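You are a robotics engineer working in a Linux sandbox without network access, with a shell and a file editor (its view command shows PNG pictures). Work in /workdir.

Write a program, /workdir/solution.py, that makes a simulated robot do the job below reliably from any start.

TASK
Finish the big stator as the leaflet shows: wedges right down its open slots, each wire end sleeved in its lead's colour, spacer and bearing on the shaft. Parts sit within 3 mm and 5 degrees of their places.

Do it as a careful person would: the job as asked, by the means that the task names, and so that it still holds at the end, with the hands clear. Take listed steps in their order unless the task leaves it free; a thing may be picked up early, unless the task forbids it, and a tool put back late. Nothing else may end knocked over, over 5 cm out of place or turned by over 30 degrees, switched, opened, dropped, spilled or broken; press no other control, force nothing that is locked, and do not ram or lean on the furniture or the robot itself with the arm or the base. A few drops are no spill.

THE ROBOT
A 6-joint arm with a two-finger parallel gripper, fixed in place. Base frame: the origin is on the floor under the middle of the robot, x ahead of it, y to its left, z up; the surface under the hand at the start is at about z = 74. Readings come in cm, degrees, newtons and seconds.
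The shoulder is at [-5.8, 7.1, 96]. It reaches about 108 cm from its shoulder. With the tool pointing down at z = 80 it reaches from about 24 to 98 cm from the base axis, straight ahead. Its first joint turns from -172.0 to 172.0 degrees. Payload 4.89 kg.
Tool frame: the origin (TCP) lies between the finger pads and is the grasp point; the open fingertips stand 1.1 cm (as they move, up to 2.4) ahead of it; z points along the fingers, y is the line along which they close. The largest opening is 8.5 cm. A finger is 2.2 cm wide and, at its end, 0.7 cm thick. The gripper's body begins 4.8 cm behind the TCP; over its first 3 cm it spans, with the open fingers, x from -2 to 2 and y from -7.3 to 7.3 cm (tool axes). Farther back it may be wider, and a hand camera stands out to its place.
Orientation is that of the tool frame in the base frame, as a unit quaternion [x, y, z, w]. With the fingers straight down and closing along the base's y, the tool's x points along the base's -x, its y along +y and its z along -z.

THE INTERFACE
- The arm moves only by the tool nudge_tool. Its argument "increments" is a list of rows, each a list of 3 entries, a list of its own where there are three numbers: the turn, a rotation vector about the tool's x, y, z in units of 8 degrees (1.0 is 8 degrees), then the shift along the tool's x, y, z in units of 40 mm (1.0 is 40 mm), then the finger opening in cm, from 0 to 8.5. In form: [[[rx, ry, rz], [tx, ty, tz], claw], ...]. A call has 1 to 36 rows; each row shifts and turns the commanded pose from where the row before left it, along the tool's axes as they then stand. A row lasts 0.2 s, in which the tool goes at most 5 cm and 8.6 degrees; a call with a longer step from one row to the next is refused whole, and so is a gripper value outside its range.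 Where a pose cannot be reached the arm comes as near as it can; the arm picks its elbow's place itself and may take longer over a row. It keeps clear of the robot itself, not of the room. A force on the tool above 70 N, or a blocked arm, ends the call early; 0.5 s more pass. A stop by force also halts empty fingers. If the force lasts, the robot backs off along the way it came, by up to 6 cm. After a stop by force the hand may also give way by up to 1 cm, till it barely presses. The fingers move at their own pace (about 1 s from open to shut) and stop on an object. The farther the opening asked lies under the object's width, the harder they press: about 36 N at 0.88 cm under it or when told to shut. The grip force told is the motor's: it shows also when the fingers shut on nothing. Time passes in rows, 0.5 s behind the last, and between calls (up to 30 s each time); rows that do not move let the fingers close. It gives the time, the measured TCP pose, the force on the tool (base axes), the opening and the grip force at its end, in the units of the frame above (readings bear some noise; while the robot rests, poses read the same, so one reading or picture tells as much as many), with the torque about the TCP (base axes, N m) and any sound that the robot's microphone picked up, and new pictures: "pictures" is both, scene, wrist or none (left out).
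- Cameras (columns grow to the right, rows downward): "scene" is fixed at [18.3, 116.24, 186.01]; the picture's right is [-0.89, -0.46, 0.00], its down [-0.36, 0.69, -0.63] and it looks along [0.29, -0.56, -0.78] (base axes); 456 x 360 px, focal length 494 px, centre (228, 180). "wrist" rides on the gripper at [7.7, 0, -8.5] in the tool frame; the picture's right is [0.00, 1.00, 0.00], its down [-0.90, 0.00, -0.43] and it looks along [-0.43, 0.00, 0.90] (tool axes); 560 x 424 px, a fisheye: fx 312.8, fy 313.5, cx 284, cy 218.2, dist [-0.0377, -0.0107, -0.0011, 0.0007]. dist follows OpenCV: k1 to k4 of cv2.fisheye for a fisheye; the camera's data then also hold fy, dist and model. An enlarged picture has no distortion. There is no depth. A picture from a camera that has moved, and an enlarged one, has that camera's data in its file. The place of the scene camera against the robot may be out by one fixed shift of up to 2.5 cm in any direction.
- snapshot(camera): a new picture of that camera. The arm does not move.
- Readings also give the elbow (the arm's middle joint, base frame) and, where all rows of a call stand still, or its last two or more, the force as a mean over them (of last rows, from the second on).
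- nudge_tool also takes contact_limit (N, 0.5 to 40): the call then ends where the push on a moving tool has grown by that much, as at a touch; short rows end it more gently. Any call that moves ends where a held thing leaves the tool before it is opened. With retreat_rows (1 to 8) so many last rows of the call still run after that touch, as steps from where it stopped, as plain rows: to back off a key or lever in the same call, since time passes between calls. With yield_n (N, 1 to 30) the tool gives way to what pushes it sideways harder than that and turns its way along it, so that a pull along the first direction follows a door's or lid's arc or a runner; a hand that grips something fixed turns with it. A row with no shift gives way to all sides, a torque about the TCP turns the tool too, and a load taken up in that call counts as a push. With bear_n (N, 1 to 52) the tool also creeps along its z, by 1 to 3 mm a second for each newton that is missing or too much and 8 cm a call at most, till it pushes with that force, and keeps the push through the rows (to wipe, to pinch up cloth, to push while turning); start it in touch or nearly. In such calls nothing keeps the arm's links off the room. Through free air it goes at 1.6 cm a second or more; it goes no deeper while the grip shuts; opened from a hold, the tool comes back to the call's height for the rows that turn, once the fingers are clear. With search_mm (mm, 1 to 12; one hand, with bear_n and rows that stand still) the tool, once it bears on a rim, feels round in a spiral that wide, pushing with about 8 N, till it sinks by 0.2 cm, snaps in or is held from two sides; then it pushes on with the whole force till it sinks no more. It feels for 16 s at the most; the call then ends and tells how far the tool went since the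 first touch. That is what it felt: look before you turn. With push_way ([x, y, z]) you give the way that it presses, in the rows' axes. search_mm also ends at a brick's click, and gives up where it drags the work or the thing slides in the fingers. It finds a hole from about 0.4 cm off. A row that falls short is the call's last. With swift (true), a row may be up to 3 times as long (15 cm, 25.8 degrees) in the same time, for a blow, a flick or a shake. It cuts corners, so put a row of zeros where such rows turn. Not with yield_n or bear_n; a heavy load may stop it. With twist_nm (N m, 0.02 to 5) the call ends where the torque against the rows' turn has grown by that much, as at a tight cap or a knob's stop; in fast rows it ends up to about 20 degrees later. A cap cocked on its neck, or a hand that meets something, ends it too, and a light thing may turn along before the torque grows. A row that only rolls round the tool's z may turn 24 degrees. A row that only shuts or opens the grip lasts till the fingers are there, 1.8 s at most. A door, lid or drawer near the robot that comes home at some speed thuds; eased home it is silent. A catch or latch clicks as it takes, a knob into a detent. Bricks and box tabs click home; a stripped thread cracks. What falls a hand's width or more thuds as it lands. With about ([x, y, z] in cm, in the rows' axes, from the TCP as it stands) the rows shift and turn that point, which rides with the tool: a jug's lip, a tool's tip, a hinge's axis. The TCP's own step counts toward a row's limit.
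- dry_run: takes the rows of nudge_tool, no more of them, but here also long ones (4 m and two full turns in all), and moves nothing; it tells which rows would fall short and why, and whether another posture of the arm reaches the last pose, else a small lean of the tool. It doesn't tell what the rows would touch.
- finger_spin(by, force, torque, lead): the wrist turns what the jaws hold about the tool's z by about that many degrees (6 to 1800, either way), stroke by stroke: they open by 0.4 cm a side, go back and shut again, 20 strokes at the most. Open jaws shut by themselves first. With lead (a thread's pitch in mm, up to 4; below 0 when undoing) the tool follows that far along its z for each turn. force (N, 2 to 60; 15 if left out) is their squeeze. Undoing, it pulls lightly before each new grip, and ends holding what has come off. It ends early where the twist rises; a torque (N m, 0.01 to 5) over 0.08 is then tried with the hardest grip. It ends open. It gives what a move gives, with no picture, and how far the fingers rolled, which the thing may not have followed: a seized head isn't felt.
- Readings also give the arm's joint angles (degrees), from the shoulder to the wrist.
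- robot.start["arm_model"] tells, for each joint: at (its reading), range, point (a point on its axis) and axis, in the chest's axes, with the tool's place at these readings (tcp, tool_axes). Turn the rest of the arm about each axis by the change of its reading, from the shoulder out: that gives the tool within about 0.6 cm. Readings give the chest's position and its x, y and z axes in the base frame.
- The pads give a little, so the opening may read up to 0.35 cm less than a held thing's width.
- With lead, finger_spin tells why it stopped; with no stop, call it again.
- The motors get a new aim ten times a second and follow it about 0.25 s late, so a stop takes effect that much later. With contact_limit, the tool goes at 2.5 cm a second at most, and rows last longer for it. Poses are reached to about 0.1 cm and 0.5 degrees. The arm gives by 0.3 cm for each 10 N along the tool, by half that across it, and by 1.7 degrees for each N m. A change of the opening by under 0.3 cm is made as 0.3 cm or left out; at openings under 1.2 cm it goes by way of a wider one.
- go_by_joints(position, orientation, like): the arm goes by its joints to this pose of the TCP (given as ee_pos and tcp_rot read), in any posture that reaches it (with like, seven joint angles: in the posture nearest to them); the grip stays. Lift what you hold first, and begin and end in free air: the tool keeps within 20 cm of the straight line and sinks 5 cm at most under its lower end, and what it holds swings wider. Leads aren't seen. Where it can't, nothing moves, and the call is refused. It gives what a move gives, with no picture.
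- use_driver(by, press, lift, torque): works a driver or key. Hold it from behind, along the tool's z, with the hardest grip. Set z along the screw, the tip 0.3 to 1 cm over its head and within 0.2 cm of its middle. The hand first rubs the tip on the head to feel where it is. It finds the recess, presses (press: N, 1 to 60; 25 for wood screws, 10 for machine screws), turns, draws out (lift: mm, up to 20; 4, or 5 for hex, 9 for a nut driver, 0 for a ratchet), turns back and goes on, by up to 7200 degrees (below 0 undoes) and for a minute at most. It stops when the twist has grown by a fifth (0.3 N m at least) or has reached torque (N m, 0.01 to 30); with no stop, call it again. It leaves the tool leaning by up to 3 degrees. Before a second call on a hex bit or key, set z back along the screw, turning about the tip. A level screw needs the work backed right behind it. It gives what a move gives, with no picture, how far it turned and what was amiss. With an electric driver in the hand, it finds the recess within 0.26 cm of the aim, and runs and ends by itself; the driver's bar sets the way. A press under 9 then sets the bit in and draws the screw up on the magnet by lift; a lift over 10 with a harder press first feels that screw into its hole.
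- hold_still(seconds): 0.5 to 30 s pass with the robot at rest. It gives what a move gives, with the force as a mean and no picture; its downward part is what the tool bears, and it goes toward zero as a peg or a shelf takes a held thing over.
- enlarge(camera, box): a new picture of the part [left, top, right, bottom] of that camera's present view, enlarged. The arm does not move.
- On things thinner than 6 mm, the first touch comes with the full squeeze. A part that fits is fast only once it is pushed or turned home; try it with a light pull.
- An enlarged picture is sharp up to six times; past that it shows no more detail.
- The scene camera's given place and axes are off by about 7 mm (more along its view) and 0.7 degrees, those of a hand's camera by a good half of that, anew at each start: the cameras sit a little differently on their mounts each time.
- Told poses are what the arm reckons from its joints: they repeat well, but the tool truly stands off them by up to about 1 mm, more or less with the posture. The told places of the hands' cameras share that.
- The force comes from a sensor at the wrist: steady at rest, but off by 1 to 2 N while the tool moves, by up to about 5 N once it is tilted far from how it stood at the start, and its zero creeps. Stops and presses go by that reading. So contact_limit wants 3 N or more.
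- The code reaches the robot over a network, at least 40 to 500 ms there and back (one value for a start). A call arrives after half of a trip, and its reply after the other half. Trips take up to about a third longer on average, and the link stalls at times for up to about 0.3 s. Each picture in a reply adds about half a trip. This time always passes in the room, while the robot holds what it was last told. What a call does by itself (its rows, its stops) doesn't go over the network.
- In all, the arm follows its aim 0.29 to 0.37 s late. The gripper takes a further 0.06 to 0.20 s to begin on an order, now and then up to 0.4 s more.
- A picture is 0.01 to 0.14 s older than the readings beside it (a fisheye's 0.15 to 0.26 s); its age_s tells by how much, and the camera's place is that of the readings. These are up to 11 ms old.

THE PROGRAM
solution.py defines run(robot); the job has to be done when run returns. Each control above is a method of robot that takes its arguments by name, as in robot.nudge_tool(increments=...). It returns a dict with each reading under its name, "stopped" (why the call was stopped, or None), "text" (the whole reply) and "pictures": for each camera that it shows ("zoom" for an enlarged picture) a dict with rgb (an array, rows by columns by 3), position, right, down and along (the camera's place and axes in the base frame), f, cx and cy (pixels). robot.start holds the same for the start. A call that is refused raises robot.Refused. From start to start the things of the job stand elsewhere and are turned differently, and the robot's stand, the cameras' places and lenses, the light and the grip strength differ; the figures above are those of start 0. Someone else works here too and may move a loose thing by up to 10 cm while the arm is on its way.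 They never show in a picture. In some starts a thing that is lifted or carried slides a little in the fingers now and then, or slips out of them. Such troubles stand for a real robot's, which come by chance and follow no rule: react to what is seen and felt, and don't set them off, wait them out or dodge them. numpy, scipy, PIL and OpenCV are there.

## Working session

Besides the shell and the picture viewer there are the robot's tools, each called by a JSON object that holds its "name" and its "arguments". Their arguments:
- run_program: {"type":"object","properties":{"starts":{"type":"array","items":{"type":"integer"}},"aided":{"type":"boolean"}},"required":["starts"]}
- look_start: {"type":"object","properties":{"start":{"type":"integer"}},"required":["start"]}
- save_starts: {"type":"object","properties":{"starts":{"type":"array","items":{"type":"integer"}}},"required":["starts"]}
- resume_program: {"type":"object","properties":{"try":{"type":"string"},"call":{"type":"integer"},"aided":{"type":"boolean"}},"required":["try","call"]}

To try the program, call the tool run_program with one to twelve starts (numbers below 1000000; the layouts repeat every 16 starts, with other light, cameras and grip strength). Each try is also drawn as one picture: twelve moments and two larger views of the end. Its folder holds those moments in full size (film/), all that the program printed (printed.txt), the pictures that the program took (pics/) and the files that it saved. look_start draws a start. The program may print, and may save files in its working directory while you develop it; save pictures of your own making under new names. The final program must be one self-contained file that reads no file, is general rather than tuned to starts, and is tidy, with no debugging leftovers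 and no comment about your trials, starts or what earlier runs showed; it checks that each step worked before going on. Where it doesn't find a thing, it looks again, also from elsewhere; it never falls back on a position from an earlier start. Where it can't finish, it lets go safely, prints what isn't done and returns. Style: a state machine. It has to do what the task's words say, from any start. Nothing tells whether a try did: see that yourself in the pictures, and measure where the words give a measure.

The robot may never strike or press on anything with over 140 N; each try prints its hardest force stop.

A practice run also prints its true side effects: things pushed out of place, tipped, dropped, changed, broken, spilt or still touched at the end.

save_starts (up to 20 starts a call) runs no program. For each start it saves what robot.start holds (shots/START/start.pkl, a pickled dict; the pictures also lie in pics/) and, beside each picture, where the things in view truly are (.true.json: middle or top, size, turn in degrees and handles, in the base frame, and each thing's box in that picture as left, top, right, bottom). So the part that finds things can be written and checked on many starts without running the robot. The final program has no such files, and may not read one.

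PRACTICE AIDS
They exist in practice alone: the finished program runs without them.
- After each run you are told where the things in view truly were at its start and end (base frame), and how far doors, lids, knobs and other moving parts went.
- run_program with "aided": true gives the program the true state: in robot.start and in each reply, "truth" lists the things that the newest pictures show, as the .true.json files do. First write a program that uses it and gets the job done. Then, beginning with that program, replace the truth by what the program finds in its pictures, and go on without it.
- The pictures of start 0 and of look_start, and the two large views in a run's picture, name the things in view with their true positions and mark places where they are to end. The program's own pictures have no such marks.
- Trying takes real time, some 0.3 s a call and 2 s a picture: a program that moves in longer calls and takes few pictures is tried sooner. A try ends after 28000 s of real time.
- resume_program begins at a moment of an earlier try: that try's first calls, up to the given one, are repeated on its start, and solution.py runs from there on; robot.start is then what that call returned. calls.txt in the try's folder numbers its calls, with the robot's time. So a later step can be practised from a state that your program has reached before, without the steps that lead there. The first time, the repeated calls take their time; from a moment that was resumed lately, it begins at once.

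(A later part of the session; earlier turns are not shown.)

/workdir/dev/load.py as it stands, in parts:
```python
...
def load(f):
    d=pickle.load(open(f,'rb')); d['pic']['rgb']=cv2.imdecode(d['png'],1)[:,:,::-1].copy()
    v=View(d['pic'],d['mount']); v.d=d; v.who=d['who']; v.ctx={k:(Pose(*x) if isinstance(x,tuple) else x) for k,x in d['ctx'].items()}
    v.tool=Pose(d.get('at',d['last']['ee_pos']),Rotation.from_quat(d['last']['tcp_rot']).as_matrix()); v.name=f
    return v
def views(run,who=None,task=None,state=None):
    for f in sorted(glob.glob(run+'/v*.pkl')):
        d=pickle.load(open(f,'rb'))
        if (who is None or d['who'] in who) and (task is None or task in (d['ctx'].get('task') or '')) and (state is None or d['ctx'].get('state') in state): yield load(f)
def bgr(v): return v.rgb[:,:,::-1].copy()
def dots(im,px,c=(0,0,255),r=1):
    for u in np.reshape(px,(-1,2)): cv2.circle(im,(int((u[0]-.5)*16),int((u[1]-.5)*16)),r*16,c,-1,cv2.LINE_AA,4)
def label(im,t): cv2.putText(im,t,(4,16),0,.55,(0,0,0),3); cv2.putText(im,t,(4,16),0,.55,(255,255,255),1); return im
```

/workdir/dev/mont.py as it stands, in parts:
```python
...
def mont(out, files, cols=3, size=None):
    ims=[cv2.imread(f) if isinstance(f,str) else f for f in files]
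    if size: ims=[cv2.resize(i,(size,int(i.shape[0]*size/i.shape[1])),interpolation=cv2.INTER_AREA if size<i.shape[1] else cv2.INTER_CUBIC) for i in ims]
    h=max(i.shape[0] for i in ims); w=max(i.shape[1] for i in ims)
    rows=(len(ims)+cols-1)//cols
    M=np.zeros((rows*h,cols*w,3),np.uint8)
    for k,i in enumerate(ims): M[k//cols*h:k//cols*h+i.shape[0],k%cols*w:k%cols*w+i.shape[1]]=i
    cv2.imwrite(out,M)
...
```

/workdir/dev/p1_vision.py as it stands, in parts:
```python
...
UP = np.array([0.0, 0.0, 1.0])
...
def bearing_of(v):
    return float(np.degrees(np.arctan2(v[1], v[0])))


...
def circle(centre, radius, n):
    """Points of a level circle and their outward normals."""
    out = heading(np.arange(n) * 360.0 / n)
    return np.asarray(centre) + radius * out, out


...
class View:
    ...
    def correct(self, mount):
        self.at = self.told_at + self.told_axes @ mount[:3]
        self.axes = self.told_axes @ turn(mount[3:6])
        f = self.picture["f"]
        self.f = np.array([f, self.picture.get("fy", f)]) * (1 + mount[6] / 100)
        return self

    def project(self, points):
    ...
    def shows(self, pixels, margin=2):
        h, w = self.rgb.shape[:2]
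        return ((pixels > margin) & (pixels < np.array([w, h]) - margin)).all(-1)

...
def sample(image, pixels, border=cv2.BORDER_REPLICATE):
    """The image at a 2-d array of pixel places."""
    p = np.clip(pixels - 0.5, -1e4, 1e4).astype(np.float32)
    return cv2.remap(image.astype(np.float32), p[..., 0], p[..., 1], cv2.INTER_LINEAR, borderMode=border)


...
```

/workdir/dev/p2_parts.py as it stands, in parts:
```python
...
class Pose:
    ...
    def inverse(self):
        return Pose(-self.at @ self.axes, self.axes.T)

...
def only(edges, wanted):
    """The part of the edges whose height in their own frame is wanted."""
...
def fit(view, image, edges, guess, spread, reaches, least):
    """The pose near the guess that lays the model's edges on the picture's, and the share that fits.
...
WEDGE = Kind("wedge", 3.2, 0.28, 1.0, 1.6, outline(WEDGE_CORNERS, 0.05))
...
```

{"name": "run_program", "arguments": {"starts": [16,17,18,22,23,24,25,26], "aided": true}}

```text
start 16: the program ran to its end; ended at 1127 s after 683 calls; force stops 0; side effects: none; picture: runs/020_start16/film.png
truly, at the start (base frame, cm): red sleeve middle [60.9, 31.6, 77.3], turned -90.0 degrees; blue sleeve middle [61.0, 24.0, 77.3], turned -90.0 degrees; black sleeve middle [61.0, 27.8, 77.3], turned -90.0 degrees; brass spacer middle [77.8, 39.5, 74.5], turned 85.0 degrees; sealed bearing middle [69.8, 28.7, 74.6], turned 85.0 degrees
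truly, at the end (base frame, cm): slot wedge middle [64.6, 53.1, 79.9], turned -90.0 degrees; slot wedge middle [64.5, 39.9, 79.9], turned -90.0 degrees; slot wedge middle [58.8, 49.8, 79.9], turned -30.0 degrees; slot wedge middle [61.2, 52.3, 79.9], turned -60.0 degrees; slot wedge middle [67.9, 52.2, 79.9], turned -120.0 degrees; slot wedge middle [61.2, 40.8, 79.9], turned -120.0 degrees; slot wedge middle [57.9, 46.6, 79.9], turned 0.0 degrees; slot wedge middle [58.8, 43.3, 79.9], turned 30.0 degrees; red sleeve middle [63.4, 50.6, 82.9], turned -165.0 degrees; blue sleeve middle [60.6, 48.4, 82.9], turned -115.0 degrees; yellow sleeve middle [60.7, 44.7, 82.9], turned -63.0 degrees; black sleeve middle [63.4, 42.4, 82.9], turned -16.0 degrees; sealed bearing middle [64.5, 46.5, 83.4], turned 75.0 degrees; big unfinished stator middle [64.5, 46.5, 82.1], turned -90.0 degrees; sleeve peg block middle [60.9, 29.5, 75.5], turned -89.0 degrees; stator leaflet middle [91.6, 38.7, 87.3], turned -90.0 degrees
wedge at 210 degrees: it slipped out
bearing: it isn't where it was
yellow sleeve: it slipped out

start 17: the program ran to its end; ended at 1119 s after 550 calls; force stops 0; side effects: none; picture: runs/020_start17/film.png
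truly, at the start (base frame, cm): slot wedge middle [77.1, 40.3, 76.2], turned -100.0 degrees; slot wedge middle [74.0, 51.8, 76.2], turned -100.0 degrees; slot wedge middle [73.4, 48.2, 76.2], turned -100.0 degrees; slot wedge middle [72.8, 44.7, 76.2], turned -100.0 degrees; slot wedge middle [72.2, 41.1, 76.2], turned -100.0 degrees; slot wedge middle [78.9, 50.9, 76.2], turned -100.0 degrees; slot wedge middle [78.3, 47.4, 76.2], turned -100.0 degrees; slot wedge middle [77.7, 43.8, 76.2], turned -100.0 degrees; brass spacer middle [84.3, 16.1, 74.5], turned 133.0 degrees; sealed bearing middle [77.3, 2.3, 74.6], turned -106.0 degrees; sleeve peg block middle [66.7, 1.5, 75.5], turned -96.0 degrees
truly, at the end (base frame, cm): slot wedge middle [74.5, 33.2, 79.9], turned -90.0 degrees; slot wedge middle [67.9, 26.5, 79.9], turned 0.0 degrees; slot wedge middle [68.8, 29.8, 79.9], turned -30.0 degrees; slot wedge middle [74.5, 19.9, 79.9], turned -90.0 degrees; slot wedge middle [77.8, 32.3, 79.9], turned -120.0 degrees; slot wedge middle [71.2, 20.8, 79.9], turned -120.0 degrees; slot wedge middle [68.8, 23.2, 79.9], turned -150.0 degrees; slot wedge middle [71.2, 32.2, 79.9], turned -60.0 degrees; red sleeve middle [73.4, 30.7, 82.9], turned -165.0 degrees; blue sleeve middle [70.6, 28.4, 82.9], turned -115.0 degrees; yellow sleeve middle [70.6, 24.7, 82.9], turned -65.0 degrees; black sleeve middle [73.4, 22.5, 82.9], turned -15.0 degrees; sealed bearing middle [74.5, 26.6, 83.4], turned -104.0 degrees; big unfinished stator middle [74.5, 26.5, 82.1], turned -90.0 degrees; slotted wedge block middle [75.5, 46.0, 74.8], turned -100.0 degrees; stator leaflet middle [101.1, 34.1, 87.3], turned -88.0 degrees

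start 18: the program ran to its end; ended at 1012 s after 595 calls; force stops 0; side effects: none; picture: runs/020_start18/film.png
truly, at the start (base frame, cm): slot wedge middle [76.3, 52.7, 76.2], turned -70.0 degrees; slot wedge middle [67.8, 61.1, 76.2], turned -70.0 degrees; slot wedge middle [69.1, 57.7, 76.2], turned -70.0 degrees; slot wedge middle [70.3, 54.4, 76.2], turned -70.0 degrees; slot wedge middle [71.6, 51.0, 76.2], turned -70.0 degrees; slot wedge middle [72.5, 62.8, 76.2], turned -70.0 degrees; slot wedge middle [73.8, 59.5, 76.2], turned -70.0 degrees; slot wedge middle [75.0, 56.1, 76.2], turned -70.0 degrees; brass spacer middle [78.3, 11.3, 74.5], turned 62.0 degrees; sealed bearing middle [67.8, 2.0, 74.6], turned 14.0 degrees; sleeve peg block middle [54.2, 12.1, 75.5], turned -125.0 degrees; big unfinished stator middle [69.5, 31.5, 82.1], turned -90.0 degrees
truly, at the end (base frame, cm): slot wedge middle [72.8, 37.3, 79.9], turned -120.0 degrees; slot wedge middle [62.9, 31.6, 79.9], turned 0.0 degrees; slot wedge middle [69.5, 24.9, 79.9], turned -90.0 degrees; slot wedge middle [69.7, 54.1, 75.7], turned 34.0 degrees; slot wedge middle [72.0, 41.8, 74.1], turned 86.0 degrees; slot wedge middle [66.2, 37.2, 79.9], turned -60.0 degrees; slot wedge middle [63.8, 34.8, 79.9], turned -30.0 degrees; slot wedge middle [69.5, 38.1, 79.9], turned -90.0 degrees; red sleeve middle [68.4, 35.7, 82.9], turned -121.0 degrees; blue sleeve middle [65.6, 33.4, 82.9], turned -115.0 degrees; yellow sleeve middle [61.3, 19.5, 74.3], turned -81.0 degrees; black sleeve middle [68.4, 27.3, 82.9], turned -15.0 degrees; sealed bearing middle [69.5, 31.5, 83.4], turned 16.0 degrees; big unfinished stator middle [69.5, 31.5, 82.1], turned -90.0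 degrees; stator leaflet middle [95.6, 24.8, 87.3], turned -91.0 degrees; sleeve peg block middle [54.2, 12.1, 75.5], turned -125.0 degrees
wedge at 60 degrees: it slipped out
wedge at 60 degrees: it slipped out
wedge at 90 degrees: it slipped out
wedge at 210 degrees: it isn't where it was
wedge at 210 degrees: it isn't where it was
wedge at 210 degrees: it isn't where it was
wedge at 240 degrees: it isn't where it was
wedge at 240 degrees: it isn't where it was
wedge at 240 degrees: it isn't where it was
yellow sleeve: it slipped out
yellow sleeve: it slipped out
yellow sleeve: it isn't where it was

start 22: the program ran to its end; ended at 796 s after 517 calls; force stops 0; side effects: none; picture: runs/020_start22/film.png
truly, at the start (base frame, cm): slot wedge middle [62.2, 61.5, 76.2], turned -82.0 degrees; slot wedge middle [55.7, 71.5, 76.2], turned -82.0 degrees; slot wedge middle [56.2, 67.9, 76.2], turned -82.0 degrees; slot wedge middle [56.7, 64.3, 76.2], turned -82.0 degrees; slot wedge middle [57.2, 60.8, 76.2], turned -82.0 degrees; slot wedge middle [60.6, 72.2, 76.2], turned -82.0 degrees; slot wedge middle [61.2, 68.6, 76.2], turned -82.0 degrees; slot wedge middle [61.7, 65.1, 76.2], turned -82.0 degrees; red sleeve middle [66.1, 26.3, 77.3], turned -100.0 degrees; blue sleeve middle [64.8, 18.8, 77.3], turned -100.0 degrees; yellow sleeve middle [66.8, 30.0, 77.3], turned -100.0 degrees; black sleeve middle [65.5, 22.5, 77.3], turned -100.0 degrees; brass spacer middle [79.8, 34.9, 74.5], turned -22.0 degrees; sealed bearing middle [77.4, 16.2, 74.6], turned -85.0 degrees; sleeve peg block middle [65.8, 24.4, 75.5], turned -100.0 degrees; big unfinished stator middle [69.5, 46.5, 82.1], turned -90.0 degrees
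truly, at the end (base frame, cm): slot wedge middle [72.8, 52.2, 79.9], turned -120.0 degrees; slot wedge middle [55.7, 71.5, 76.2], turned -82.0 degrees; slot wedge middle [56.2, 67.9, 76.2], turned -82.0 degrees; slot wedge middle [66.2, 52.3, 79.9], turned -60.0 degrees; slot wedge middle [69.5, 53.1, 79.9], turned -90.0 degrees; slot wedge middle [60.6, 72.2, 76.2], turned -82.0 degrees; slot wedge middle [61.2, 68.6, 76.2], turned -82.0 degrees; slot wedge middle [69.5, 39.9, 79.9], turned -90.0 degrees; red sleeve middle [68.4, 50.6, 82.9], turned -165.0 degrees; blue sleeve middle [65.6, 48.3, 82.9], turned -115.0 degrees; yellow sleeve middle [65.6, 44.7, 82.9], turned -65.0 degrees; black sleeve middle [68.3, 42.4, 82.9], turned -15.0 degrees; sealed bearing middle [69.5, 46.5, 83.4], turned -98.0 degrees; big unfinished stator middle [69.5, 46.5, 82.1], turned -90.0 degrees; stator leaflet middle [96.2, 39.9, 87.3], turned -90.0 degrees; sleeve peg block middle [65.8, 24.4, 75.5], turned -100.0 degrees
wedge at 270 degrees: it isn't in the fingers
wedge at 270 degrees: it isn't in the fingers
wedge at 150 degrees: it isn't in the fingers
wedge at 150 degrees: it isn't where it was
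wedge at 150 degrees: it isn't where it was
wedge at 180 degrees: it isn't where it was
wedge at 180 degrees: it isn't where it was
wedge at 180 degrees: it isn't where it was
wedge at 210 degrees: it isn't in the fingers
wedge at 210 degrees: it isn't where it was
wedge at 210 degrees: it isn't in the fingers
wedge at 240 degrees: it isn't in the fingers
wedge at 240 degrees: it isn't where it was
wedge at 240 degrees: it isn't in the fingers

start 23: the program crashed; ended at 459 s after 244 calls; force stops 0; side effects: fs wedge4 is still touched; picture: runs/020_start23/film.png
truly, at the start (base frame, cm): red sleeve middle [64.0, 22.9, 77.3], turned -106.0 degrees; blue sleeve middle [61.9, 15.6, 77.3], turned -106.0 degrees; yellow sleeve middle [65.1, 26.6, 77.3], turned -106.0 degrees; black sleeve middle [63.0, 19.3, 77.3], turned -106.0 degrees; brass spacer middle [75.2, 25.0, 74.5], turned 30.0 degrees; sealed bearing middle [82.3, 11.3, 74.6], turned -156.0 degrees
truly, at the end (base frame, cm): slot wedge middle [66.2, 47.3, 79.9], turned -60.0 degrees; slot wedge middle [69.9, 66.1, 76.2], turned -101.0 degrees; slot wedge middle [69.5, 34.9, 79.9], turned -90.0 degrees; slot wedge middle [69.5, 48.1, 79.9], turned -90.0 degrees; slot wedge middle [72.8, 47.3, 79.9], turned -120.0 degrees; slot wedge middle [74.7, 65.0, 89.2], turned -98.0 degrees; slot wedge middle [74.1, 61.6, 76.2], turned -101.0 degrees; slot wedge middle [73.4, 58.1, 76.2], turned -101.0 degrees; red sleeve middle [64.0, 22.9, 77.3], turned -106.0 degrees; yellow sleeve middle [65.1, 26.6, 77.3], turned -106.0 degrees; brass spacer middle [75.2, 25.0, 74.5], turned 30.0 degrees; sealed bearing middle [82.3, 11.3, 74.6], turned -156.0 degrees; slotted wedge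 block middle [71.3, 60.4, 74.8], turned -101.0 degrees; big unfinished stator middle [69.5, 41.5, 82.1], turned -90.0 degrees; stator leaflet middle [94.4, 38.5, 87.3], turned -94.0 degrees
Traceback (most recent call last):
  File "solution.py", line 1074, in run
    def run(robot): _run(_Proxy(robot))
                    ~~~~^^^^^^^^^^^^^^^
  File "solution.py", line 1027, in run
    Job(robot).run()
    ~~~~~~~~~~~~~~^^
  File "solution.py", line 748, in run
    state = state()
  File "solution.py", line 972, in insert
    mouth, depth, _ = self.target(self.see_stator(hand.at))
                                  ~~~~~~~~~~~~~~~^^^^^^^^^
  File "solution.py", line 835, in see_stator
    view = self.hand.zoom(self.stator(own))
  File "solution.py", line 710, in zoom
    half = min(max(np.ptp(pixels, axis=0).max() / 2 + margin, 47), size.min() / 2)
                   ~~~~~~^^^^^^^^^^^^^^^^
ValueError: zero-size array to reduction operation maximum which has no identity

start 24: the program ran to its end; ended at 887 s after 548 calls; force stops 0; side effects: none; picture: runs/020_start24/film.png
truly, at the start (base frame, cm): slot wedge middle [68.5, 41.0, 76.2], turned -79.0 degrees; slot wedge middle [61.5, 50.6, 76.2], turned -79.0 degrees; slot wedge middle [62.2, 47.1, 76.2], turned -79.0 degrees; slot wedge middle [62.9, 43.5, 76.2], turned -79.0 degrees; slot wedge middle [63.6, 40.0, 76.2], turned -79.0 degrees; slot wedge middle [66.4, 51.6, 76.2], turned -79.0 degrees; slot wedge middle [67.1, 48.0, 76.2], turned -79.0 degrees; slot wedge middle [67.8, 44.5, 76.2], turned -79.0 degrees; yellow sleeve middle [59.1, 11.1, 77.3], turned -105.0 degrees; brass spacer middle [65.7, 14.5, 74.5], turned 178.0 degrees; sealed bearing middle [87.9, -7.6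, 74.6], turned 89.0 degrees; sleeve peg block middle [57.6, 5.6, 75.5], turned -105.0 degrees; big unfinished stator middle [69.5, 26.5, 82.1], turned -90.0 degrees
truly, at the end (base frame, cm): slot wedge middle [69.5, 19.9, 79.9], turned -90.0 degrees; slot wedge middle [63.8, 23.2, 79.9], turned -150.0 degrees; slot wedge middle [63.8, 29.8, 79.9], turned -30.0 degrees; slot wedge middle [69.5, 33.2, 79.9], turned -90.0 degrees; slot wedge middle [72.8, 32.3, 79.9], turned -120.0 degrees; slot wedge middle [66.2, 20.8, 79.9], turned -120.0 degrees; slot wedge middle [62.9, 26.6, 79.9], turned 0.0 degrees; slot wedge middle [66.2, 32.3, 79.9], turned -60.0 degrees; red sleeve middle [68.4, 30.7, 82.9], turned -165.0 degrees; blue sleeve middle [65.7, 28.3, 82.9], turned -115.0 degrees; yellow sleeve middle [65.6, 24.7, 82.9], turned -65.0 degrees; black sleeve middle [68.4, 22.4, 82.9], turned -15.0 degrees; sealed bearing middle [69.5, 26.5, 83.4], turned 94.0 degrees; big unfinished stator middle [69.5, 26.5, 82.1], turned -90.0 degrees; slotted wedge block middle [65.0, 45.8, 74.8], turned -79.0 degrees; stator leaflet middle [95.4, 35.5, 87.3], turned -97.0 degrees

start 25: the program ran to its end; ended at 379 s after 204 calls; force stops 0; side effects: fs wedge0 is still touched; picture: runs/020_start25/film.png
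truly, at the start (base frame, cm): slot wedge middle [58.9, 59.4, 76.2], turned -69.0 degrees; slot wedge middle [50.4, 67.7, 76.2], turned -69.0 degrees; slot wedge middle [51.7, 64.3, 76.2], turned -69.0 degrees; slot wedge middle [53.0, 60.9, 76.2], turned -69.0 degrees; slot wedge middle [54.3, 57.6, 76.2], turned -69.0 degrees; slot wedge middle [55.1, 69.5, 76.2], turned -69.0 degrees; slot wedge middle [56.4, 66.1, 76.2], turned -69.0 degrees; slot wedge middle [57.7, 62.7, 76.2], turned -69.0 degrees; red sleeve middle [64.9, 12.3, 77.3], turned -77.0 degrees; blue sleeve middle [66.6, 4.9, 77.3], turned -77.0 degrees; yellow sleeve middle [64.1, 16.0, 77.3], turned -77.0 degrees; black sleeve middle [65.8, 8.6, 77.3], turned -77.0 degrees; brass spacer middle [71.6, 23.6, 74.5], turned -176.0 degrees; sealed bearing middle [75.3, 4.8, 74.6], turned -97.0 degrees; sleeve peg block middle [65.4, 10.5, 75.5], turned -77.0 degrees
truly, at the end (base frame, cm): slot wedge middle [64.5, 43.1, 79.9], turned -90.0 degrees; slot wedge middle [58.9, 39.8, 82.1], turned -30.0 degrees; slot wedge middle [51.7, 64.3, 76.2], turned -69.0 degrees; slot wedge middle [64.5, 29.9, 79.9], turned -90.0 degrees; red sleeve middle [64.9, 12.3, 77.3], turned -77.0 degrees; yellow sleeve middle [64.1, 16.0, 77.3], turned -77.0 degrees; brass spacer middle [71.6, 23.6, 74.5], turned -176.0 degrees; big unfinished stator middle [64.5, 36.5, 82.1], turned -90.0 degrees; stator leaflet middle [85.3, 42.3, 87.3], turned -89.0 degrees; slotted wedge block middle [54.7, 63.5, 74.8], turned -69.0 degrees; sleeve peg block middle [65.4, 10.5, 75.5], turned -77.0 degrees
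wedge at 150 degrees: it doesn't go in

start 26: the program ran to its end; ended at 933 s after 536 calls; force stops 0; side effects: none; picture: runs/020_start26/film.png
truly, at the start (base frame, cm): slot wedge middle [40.5, 59.4, 76.2], turned -13.0 degrees; slot wedge middle [44.0, 58.6, 76.2], turned -13.0 degrees; yellow sleeve middle [67.7, 21.2, 77.3], turned -59.0 degrees; brass spacer middle [72.8, 31.5, 74.5], turned -146.0 degrees; sealed bearing middle [89.1, 38.6, 74.6], turned -87.0 degrees; slotted wedge block middle [45.2, 55.7, 74.8], turned -13.0 degrees; big unfinished stator middle [62.2, 43.1, 82.1], turned -45.0 degrees
truly, at the end (base frame, cm): slot wedge middle [63.9, 36.8, 79.9], turned -75.0 degrees; slot wedge middle [60.5, 49.5, 79.9], turned -75.0 degrees; slot wedge middle [55.9, 44.8, 79.9], turned -15.0 degrees; slot wedge middle [55.9, 41.4, 79.9], turned 15.0 degrees; slot wedge middle [60.5, 36.8, 79.9], turned -105.0 degrees; slot wedge middle [57.6, 47.8, 79.9], turned -45.0 degrees; slot wedge middle [66.9, 38.5, 79.9], turned -45.0 degrees; slot wedge middle [57.6, 38.5, 79.9], turned -135.0 degrees; red sleeve middle [58.6, 45.3, 82.9], turned -120.0 degrees; blue sleeve middle [58.2, 41.7, 82.9], turned -70.0 degrees; yellow sleeve middle [60.8, 39.2, 82.9], turned -20.0 degrees; black sleeve middle [71.6, 14.7, 77.3], turned -59.0 degrees; sealed bearing middle [62.3, 43.2, 83.4], turned -135.0 degrees; big unfinished stator middle [62.2, 43.1, 82.1], turned -45.0 degrees; stator leaflet middle [71.9, 65.0, 87.3], turned -53.0 degrees; slotted wedge block middle [45.1, 55.8, 74.8], turned -13.0 degrees
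black sleeve: it isn't where it was
black sleeve: it isn't where it was
black sleeve: it isn't where it was
```

```bash
cd /workdir && for s in 16 17 18 22 23 24 25 26; do echo == $s; grep -E "truth|RETRY|left the tool|STATE find" runs/020_start$s/log.txt | awk '/STATE find/{printf "\n%s %s %s:", $3,$4,$5; next} /truth/{gsub(/ +/," "); sub(/ truth/,""); sub(/ yaw.*/,""); sub(/tilt /,"t"); printf "%s", $0; next} /left the tool/{gsub(/ +/," "); sub(/; the comm.*/,""); sub(/F \[[^]]*\]/,""); printf " <%s>", $0; next} {printf " %s", $0}' | sed 's/0\.0[0-9]/0/g; s/-0 /0 /g; s/0\. /0 /g; s/stopped in row/row/; s/: the held thing left the tool//' | cut -c1-210; done
```

```text
== 16

wedge at 60: [0 0.14 0.16] t0 [0 0.16 0.21] t0
wedge at 90: [0 0.12 0.22] t0 [0.1 0.1 0.26] t0
wedge at 120: [0 0 0.2 ] t0 [0.16 0.1 0.29] t0
wedge at 270: [0 0.11 0.21] t0 [0 0.17 0.26] t0
wedge at 150: [0 0.1 0.27] t0 [ 0 0 0.16] t0
wedge at 180: [0 0.13 0.23] t0 [0.14 0 0.23] t0
wedge at 210: < . 597 [58.58 65.52 80.85] y-3.1 l0.1  w 0 row 7> RETRY it slipped out
wedge at 210: [-0 0 0.24] t0 [-0 -0.1 0.19] t0
wedge at 240: [0 0.1 0.25] t0 [0 0.1 0.22] t0
spacer  : [0.15 0 0.26] t0 [0 0.1 0.23] t1
bearing  : RETRY it isn't where it was
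bearing  : [0.12 0.11 0.23] t0 [-0 0 0.21] t0 < . 926 [64.45 46.47 86.84] y-0.1 l-0.1  w 1.79 row 7>
blue sleeve : [0 0 0.23] t0 [0 0 0.2 ] t0
red sleeve : [0.14 0 0.19] t0 [0 0 0.18] t0
black sleeve : [0.13 0.12 0.22] t0 [0 0 0.27] t0
yellow sleeve : < . 1079 [60.81 35.25 82.14] y0.5 l0.1  w 0 row 7> RETRY it slipped out
yellow sleeve : [0 0 0.27] t0 [0 0.14 0.21] t1
== 17

wedge at 60: [ 0.14 0 0] t1 [0 0 0.16] t0
wedge at 90: [0 0 0] t0 [ 0.16 0 0] t1
wedge at 120: [0.1 0 0] t0 [ 0 -0.1 0] t0
wedge at 270: [0.16 0 0 ] t0 [ 0.17 -0 0] t0
wedge at 150: [0.12 0 0] t0 [ 0 0 0.11] t0
wedge at 180: [0.16 0 0] t0 [0 -0.11 0] t0
wedge at 210: [ 0.13 0 0] t0 [0 0.1 0 ] t0
wedge at 240: [0.1 0 0] t0 [0.19 0 0] t0
spacer  : [0 -0.15 0] t0 [ 0.11 0 0] t0
bearing  : [0.16 0 0.11] t0 [ 0.1 0 0] t1
blue sleeve : [0.14 0 0] t0 [0 0 0] t0
red sleeve : [0.2 0 0] t0 [0 0.11 0.1 ] t1
black sleeve : [ 0.14 0 0] t0 [ 0 0 0] t0
yellow sleeve : [0.16 0 0] t0 [ 0 0 0.1 ] t0
== 18

wedge at 60: [-0.11 0 0] t0 < . 44 [72.53 40.75 95.38] y-17.2 l-0.1  w 0 heard: thud | row 11> RETRY it slipped out
wedge at 60: [-0.12 0 0] t0 < . 68 [70.96 50.59 95.32] y9.1 l-1.2  w 0 heard: thud | row 6> RETRY it slipped out
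wedge at 60: [0 0 0] t0 [0 0 0] t0
wedge at 90: < . 191 [74.93 56.05 81.79] y20.5 l-6.9  w 0 row 10> RETRY it slipped out
wedge at 90: [0 0 0] t0 [0 0 -0] t0
wedge at 120: [-0.17 0.11 0] t0 [-0 0 -0] t0
wedge at 270: [-0.16 0 0] t0 [0 0 0.11] t0
wedge at 150: [-0.11 0 0] t0 [0 0 0 ] t0
wedge at 180: [0 0 0] t0 [0 0.1 0] t0
wedge at 210: RETRY it isn't where it was
wedge at 210: RETRY it isn't where it was
wedge at 210: RETRY it isn't where it was
wedge at 240: RETRY it isn't where it was
wedge at 240: RETRY it isn't where it was
wedge at 240: RETRY it isn't where it was
spacer  : [0 0 0 ] t0 [0 0 -0] t0
bearing  : [-0.14 0 0 ] t0 [-0.1 0 -0] t0
blue sleeve : [0 0 0] t0 [-0.11 0 0] t0
red sleeve : [0 0 0] t0 [0 0 0.12] t0
black sleeve : [0 0 0] t0 [0 0 0] t0
yellow sleeve : < . 976 [57.49 16.83 83.34] y-34.6 l-0.2  w 0 row 11> RETRY it slipped out
yellow sleeve : [0 0 0] t0 < . 999 [60.16 20.92 95.5 ] y-15.4 l-0.1  w 0 heard: thud | row 8> RETRY it slipped out
yellow sleeve : RETRY it isn't where it was
== 22

wedge at 60: [ 0 0 -0] t0 [ 0 0 -0] t0
wedge at 90: [ 0 0 -0] t0 [0 0 0] t0
wedge at 120: [ 0 0 -0] t0 [ 0 0 0] t0
wedge at 270: RETRY it isn't in the fingers
wedge at 270: RETRY it isn't in the fingers
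wedge at 270: [ 0 0 0] t0 [0 0 0] t0
wedge at 150: RETRY it isn't in the fingers
wedge at 150: RETRY it isn't where it was
wedge at 150: RETRY it isn't where it was
wedge at 180: RETRY it isn't where it was
wedge at 180: RETRY it isn't where it was
wedge at 180: RETRY it isn't where it was
wedge at 210: RETRY it isn't in the fingers
wedge at 210: RETRY it isn't where it was
wedge at 210: RETRY it isn't in the fingers
wedge at 240: RETRY it isn't in the fingers
wedge at 240: RETRY it isn't where it was
wedge at 240: RETRY it isn't in the fingers
spacer  : [0 0 0] t0 [ 0 0 -0.11] t1
bearing  : [ 0.1 0 -0] t0 [ 0 0 -0] t0
blue sleeve : [ 0 0 -0] t0 [ 0 0 -0] t0
red sleeve : [ 0.11 0 -0] t0 [ 0 0 -0] t0
black sleeve : [ 0 -0 -0] t0 [ 0 0 -0] t0
yellow sleeve : [ 0.13 0 -0] t0 [ 0 0 -0] t0
== 23

wedge at 60: [0 0 0.17] t0 [-0.12 -0.11 0.16] t0
wedge at 90: [0 0 0.13] t0 [-0.11 0 0.2 ] t0
wedge at 120: [-0.14 0 0.1 ] t0 [-0.13 0 0.1 ] t0
wedge at 270: [-0.19 0 0] t0 [0 -0 0.14] t0
wedge at 150: [0 0 0.11] t1
== 24

wedge at 60: [0 0 0] t0 [0 0 0.1 ] t0
wedge at 90: [0 0 0.12] t0 [0 0 0] t0
wedge at 120: [0 0.1 0.12] t0 [ 0.1 0 0.1 ] t0
wedge at 270: [0 0 0.11] t0 [0 0 0] t0
wedge at 150: [ 0 0 0] t0 [ 0 0 0.1 ] t0
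wedge at 180: [0 0 0] t0 [0 0 0] t0
wedge at 210: [0 0 0] t0 [0 0 0] t0
wedge at 240: [0 0 0.12] t0 [0 0.11 0.1 ] t0
spacer  : [ 0 0 0] t0 [0 0 0.14] t0
bearing  : [0.11 0.1 0] t0 [0 0 0.11] t0 < . 725 [69.37 26.48 87.04] y-0.0 l0.0  w 1.84 row 7>
blue sleeve : [0 0 0.1 ] t0 [0 0 0] t0
red sleeve : [0 0.12 0] t0 [-0.1 0 0] t0
black sleeve : [0.11 0.1 0] t0 [ 0.1 0 0] t0
yellow sleeve : [0 0.15 0] t0 [ 0 0 0.14] t0
== 25

wedge at 60: [0 0.16 0.23] t0 [0 0.11 0.19] t0
wedge at 90: [0.12 0.14 0.25] t0 [0 0.13 0.16] t0
wedge at 120: [0 0.14 0.14] t0 [0 0.1 0.22] t0
wedge at 270: [0 0.16 0.2 ] t0 [0 0.11 0.16] t0
wedge at 150: [0 0.15 0.12] t0 [0.15 0.1 0.22] t0 RETRY it doesn't go in
== 26

wedge at 60: [0 0 -0] t0 [ 0 0 0] t0
wedge at 90: [-0.12 0 -0 ] t0 [0 0 -0] t0
wedge at 120: [-0.16 0 0 ] t0 [0 0 0 ] t0
wedge at 270: [0 -0.11 -0] t0 [0 0 -0] t0
wedge at 150: [-0.13 0 0] t0 [0 0 0] t0
wedge at 180: [0 0 -0] t0 [ 0 0 -0] t0
wedge at 210: [-0.11 0 0 ] t0 [ 0 0 0 ] t0
wedge at 240: [0 0 0 ] t0 [ 0 0 -0] t0
spacer  : [0 -0.1 -0] t0 [ 0 0 0 ] t0
bearing  : [0 -0 -0] t0 [0 0 -0] t0
blue sleeve : [ 0 0 -0] t0 [0 -0.11 0] t0
red sleeve : [-0 0 -0] t0 [ 0 0 -0] t0
black sleeve : RETRY it isn't where it was
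black sleeve : RETRY it isn't where it was
black sleeve : RETRY it isn't where it was
yellow sleeve : [ 0 0 0] t0 [0 0 -0] t0
```

```bash
cd /workdir
tail -8 runs/020_start23/log.txt | cut -c1-260; echo; tail -22 runs/020_start25/log.txt | cut -c1-200; echo; grep -A16 "STATE find black" runs/020_start26/log.txt | head -18 | cut -c1-200; tail -3 runs/020_start23/calls.txt | cut -c1-300
```

```text
     . 454 [74.35 65.24 78.96] y-8.4 l-13.8 F [-1.6  0.1  0.5] w 0.29  
     . 457 [74.35 65.24 81.96] y-8.4 l-13.8 F [-0.3  0.  -1.2] w 0.29  
     # v042 see_held
  held [0.01 0.07 0.  ]/[0. 0. 0.] 0.63 0.29
  truth [-0.05  0.04  0.11] tilt 1 yaw -98.00
STATE carry wedge at 150 degrees
     . 459 [74.16 65.07 91.97] y-8.3 l-14.1 F [-1.1  1.  -0.2] w 0.29  out of reach, approached as far as the arm can: row 4 (row 4: joint 3 at its end (1 is at the shoulder); short
STATE insert wedge at 150 degrees

  held [-0.04  0.06  0.  ]/[0. 0. 0.] 0.73 0.28
  truth [0.02 0.15 0.12] tilt 0 yaw -69.00
STATE carry wedge at 150 degrees
     . 369 [58.73 39.59 86.73] y60.0 l-0.3 F [ 0.2  0.6 -0.3] w 0.28  
STATE insert wedge at 150 degrees
     # v043 see_stator
  stator [ 0.06 -0.03  0.  ] 0.70 116
     # v044 see_held
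  held [-0.01  0.08  0.  ]/[0. 0. 0.] 0.45 0.28
  truth [0.15 0.1  0.22] tilt 0 yaw -30.00
     . 373 [58.87 39.62 85.19] y60.0 l-0.3 F [-0.3 -0.1  0.1] w 0.28  
  settle 1 [ 0.02 -0.01 -0.02]
     . 375 [58.85 39.64 84.95] y60.0 l-0.3 F [ 0.6 -0.1  0.6] w 0.28 {'contact_limit': 4} stopped in row 7: CONTACT, as far along as the tool got
  press 0.53 0.50
     . 377 [58.85 39.64 84.95] y60.0 l-0.3 F [-0.8 -0.7  7. ] w 0.28  
  press 0.53 6.90
     . 379 [58.87 39.64 84.94] y60.0 l-0.3 F [-1.4 -1.  11.3] w 0.28  
  press 0.52 11.20
RETRY it doesn't go in
STATE recover wedge at 150 degrees
     # v045 recover
     # v046 recover

STATE find black sleeve
     . 865 [70.4  16.38 95.33] y12.6 l0.1 F [ 0.1  0.8 -0.2] w 1.58  
     # v104 look_at
  find peg block 0.97
  fit peg block [70.56 16.4  74.02] 31.26 0.95
     # v105 find
  fit peg block [70.56 16.38 74.02] 31.41 0.97
  stand [ 0.  -5.7  1.6] [0.18 0.14] 209.34 [0.14 0.12] 217.51
  stand [ 0.  -1.9  1.6] [0.31 0.12] 53.50 [0.27 0.19] 192.09
  stand [0.  1.9 1.6] [0.27 0.23] 191.63 [0.21 0.2 ] 203.53
  stand [0.  5.7 1.6] [0.29 0.95] 146.85 [0.3  0.28] 182.45
STATE pick black sleeve
     . 868 [73.61 11.53 82.96] y31.6 l0.2 F [ 0.2 -0.6 -0.1] w 1.87  
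     # v106 pick
  part [73.49 11.5  75.62] [-0.05 -0.02  0.  ] 0.14 0.09
RETRY it isn't where it was
STATE recover black sleeve
--
242 456.7 s nudge_tool
243 457.0 s enlarge
244 458.9 s nudge_tool
```

```bash
cd /workdir && cat > dev/t11.py <<'E'
exec(open('/workdir/dev/load.py').read())
ims=[]
for run,ns in (('runs/020_start25',(42,43,44,46)),('runs/020_start26',(105,106))):
  for n in ns:
    v=load(run+'/v%03d.pkl'%n); im=bgr(v)
    if v.who=='see_held':
        g=v.tool@v.ctx['held'] if n==44 else None
        if g:
            e=only(WEDGE.edges,lambda z:z<.8)
            q,sh=fit(v,v.rgb,e,g,[.1,.1,0,0,0,0],(.15,.1,.05),3)
            dots(im,v.project(q(e(v,q)[0])))
    ims.append(label(im,v.name[-12:]))
for v in list(views('runs/020_start22',['find','pick'],'wedge at 270'))[:2]: ims.append(label(bgr(v),v.name[-12:]))
mont('/workdir/m.png',ims,4,380)
E
python3 dev/t11.py; grep -A16 "STATE find wedge at 270" runs/020_start22/log.txt | head -18 | cut -c1-200
```

```text
STATE find wedge at 270 degrees
     . 250 [57.07 64.45 95.46] y48.6 l-4.2 F [-0.1  0.   0.1] w 0.00  
     # v031 look_at
  find wedge block 0.98
  fit wedge block [58.86 66.35 74.02] 8.34 0.88
     # v032 find
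  fit wedge block [58.83 66.42 74.02] 8.32 0.77
  stand [-2.5 -5.4  0.6] [0.45 0.49] 94.14 [0.31 0.22] 201.06
  stand [-2.5 -1.8  0.6] [0.28 0.22] 189.51 [0.29 0.21] 204.68
  stand [-2.5  1.8  0.6] [0.28 0.28] 138.25 [0.25 0.18] 200.16
  stand [-2.5  5.4  0.6] [0.29 0.29] 136.27 [0.26 0.2 ] 200.72
  stand [ 2.5 -5.4  0.6] [0.26 0.26] 205.38 [0.25 0.25] 207.60
  stand [ 2.5 -1.8  0.6] [0.26 0.25] 128.29 [0.23 0.24] 209.55
  stand [2.5 1.8 0.6] [0.32 0.32] 123.28 [0.2 0.2] 216.94
  stand [2.5 5.4 0.6] [0.33 0.34] 129.28 [0.19 0.22] 215.78
STATE pick wedge at 270 degrees
     . 254 [56.63 64.22 81.64] y8.3 l-0.1 F [-0.1 -0.2  0.4] w 1.60  
--
```

View /workdir/m.png

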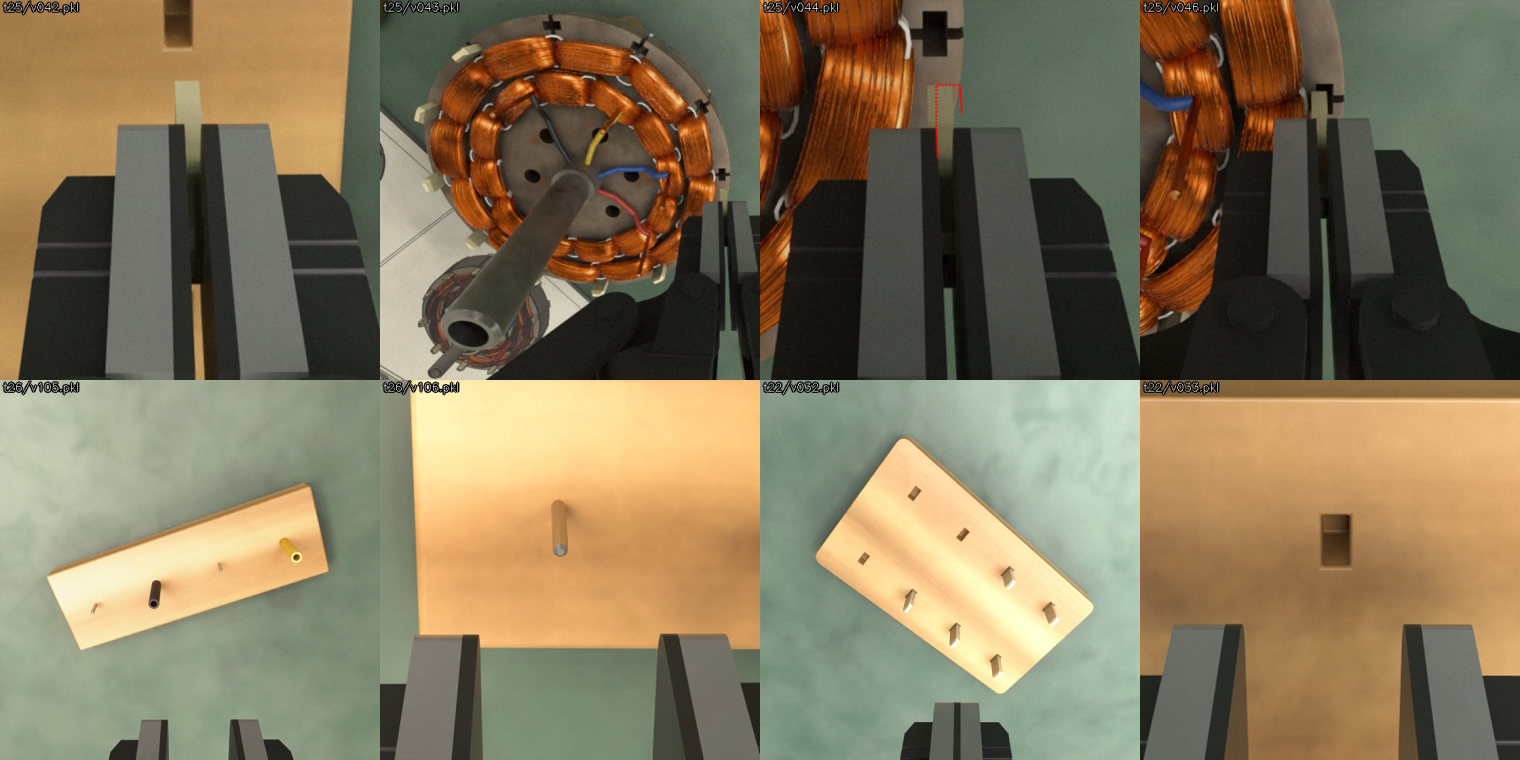

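```bash
cd /workdir
python3 - <<'E'
import pickle,json
s=pickle.load(open('shots/0/start.pkl','rb'))
print(json.dumps(s['arm_model'],default=lambda x:x.tolist()))
print([k for k in s])
E
cat > dev/t11.py <<'E'
exec(open('/workdir/dev/load.py').read())
ims=[]
run='runs/020_start18'
for v in list(views(run,['look_at','find'],'wedge at 210'))[:2]+list(views(run,['look_at'],'yellow'))[-2:-1]+[load(run+'/v004.pkl')]+list(views(run,['look_at'],'yellow'))[-1:]+[load(run+'/v005.pkl')]: ims.append(label(bgr(v),v.name[-12:]))
mont('/workdir/m.png',ims,3,500)
E
python3 dev/t11.py
```

```text
{"at": [59.08, 6.15, 0.0, 92.54, 98.66, 89.97, 59.15], "range": [[-170.0, 170.0], [-95.0, 112.0], [0.0, 0.0], [2.0, 164.0], [-66.0, 273.0], [-170.0, 170.0], [-175.0, 175.0]], "point": [[6.0, 0.0, 0.0], [-5.84, 7.09, 0.0], [-5.84, 7.09, 0.0], [7.74, 4.27, 42.26], [27.65, 37.51, 36.33], [16.75, 44.04, 36.33], [21.88, 52.61, 26.33]], "axis": [[0.0, 0.0, 1.0], [-0.8579, 0.5138, 0.0], [0.0, 0.0, 0.0], [-0.8579, 0.5138, 0.0], [0.8579, -0.5138, 0.0], [-0.5138, -0.8579, 0.0005], [-0.0007, -0.0002, -1.0]], "slides": [false, false, false, false, false, false, false], "tcp": [21.88, 52.61, 12.12], "tool_axes": [[-1.0, 0.0012, 0.0007], [0.0012, 1.0, -0.0002], [-0.0007, -0.0002, -1.0]]}
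['stopped', 'text', 'time_s', 'ee_pos', 'tcp_rot', 'force', 'wrist_torque', 'gripper_width', 'finger_force', 'joint angles', 'elbow', 'chest position', 'chest axes', 'pictures', 'arm_model']
```

View /workdir/m.png

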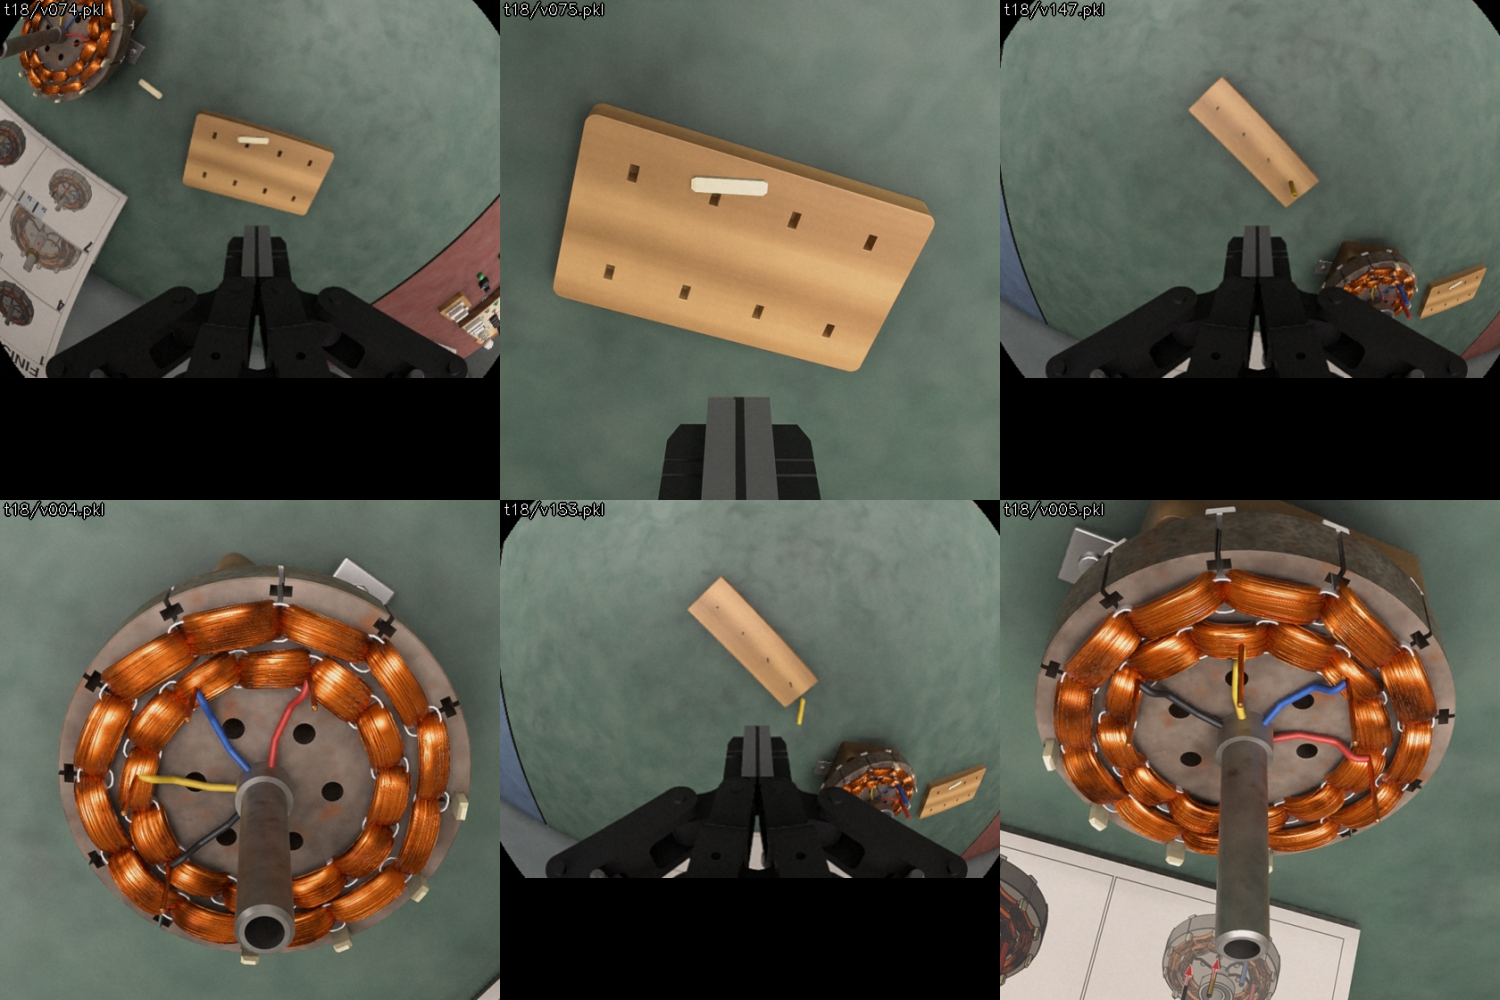

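```bash
cd /workdir
cat > dev/t11.py <<'E'
exec(open('/workdir/dev/load.py').read())
print([pickle.load(open('shots/%d/start.pkl'%s,'rb'))['chest position'] for s in range(0,36,5)])
ims=[]
for run in ('runs/020_start18','runs/020_start24'):
  V=list(views(run,['survey','look_at','park']))
  st=[v.ctx['stator'] for v in V if v.ctx.get('stator')][0]
  mount=V[-1].d['mount']
  V=[v.correct(mount) for v in V]
  # most oblique views that show the stator
  best={}
  for v in V:
    d=st.inverse()(v.at); k=int((bearing_of(d)%360)//60)
    if v.shows(v.project(st.at-UP*6),40) and np.hypot(*d[:2])>14: best[k]=v
  for k,v in list(best.items())[:3]:
    g=np.arange(-140,141)*.1
    pts=st(np.stack(np.meshgrid(-g,-g,[-6.5],indexing='ij'),-1)[:,:,0])
    im=np.ascontiguousarray(np.clip(sample(v.rgb,v.project(pts))*1.5,0,255).astype(np.uint8)[:,:,::-1]); im=cv2.resize(im,None,fx=1.6,fy=1.6)
    for r in (7,9,11): cv2.circle(im,(225,225),int(r*16),(0,0,255),1)
    ims.append(label(im,str(st.inverse()(v.at).round())))
mont('/workdir/m.png',ims,3,None)
E
python3 dev/t11.py; ls data data/s0; python3 -c "
import pickle;d=pickle.load(open('data/cal.pkl','rb'));print(type(d), d[0] if 0 in d else d)"
```

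```text
[[-0.01, -0.01, 96.0], [0.0, -0.01, 96.0], [-0.02, -0.01, 96.0], [0.01, 0.02, 95.99], [0.0, -0.02, 96.02], [-0.01, -0.02, 96.0], [0.01, 0.0, 95.98], [0.0, -0.0, 96.0]]
data:
cal.pkl
s0
s1
s10
s11
s12
s13
s14
s15
s2
s3
s4
s5
s6
s7
s8
s9

data/s0:
calls.txt
film
film.png
leaf.pkl
leaf.png
over.pkl
pics
printed.txt
solution.py
v0.pkl
v0.png
v1.pkl
v1.png
v2.pkl
v2.png
v3.pkl
v3.png
<class 'dict'> (array([64.59886048, 46.48784571, 80.45663896]), np.float64(359.97981601365257), array([-0.08607175, -0.19282252, -0.44260094, -0.15687308, -0.19455399,
       -0.61957908,  0.3419655 ]), [np.float64(0.07587078741704424), np.float64(0.06597832126493067), np.float64(0.11176041380181509), np.float64(0.09631075605072412)], array([-1.00727061e-05, -6.42905232e-03,  1.77092832e-03,  3.31314431e-03,
       -4.31001806e-04,  1.15248375e-02, -6.39164851e-04,  2.47951166e-03,
       -2.27694447e-02, -2.63614876e-03,  4.11427214e-03,  1.18124375e-03]))
```

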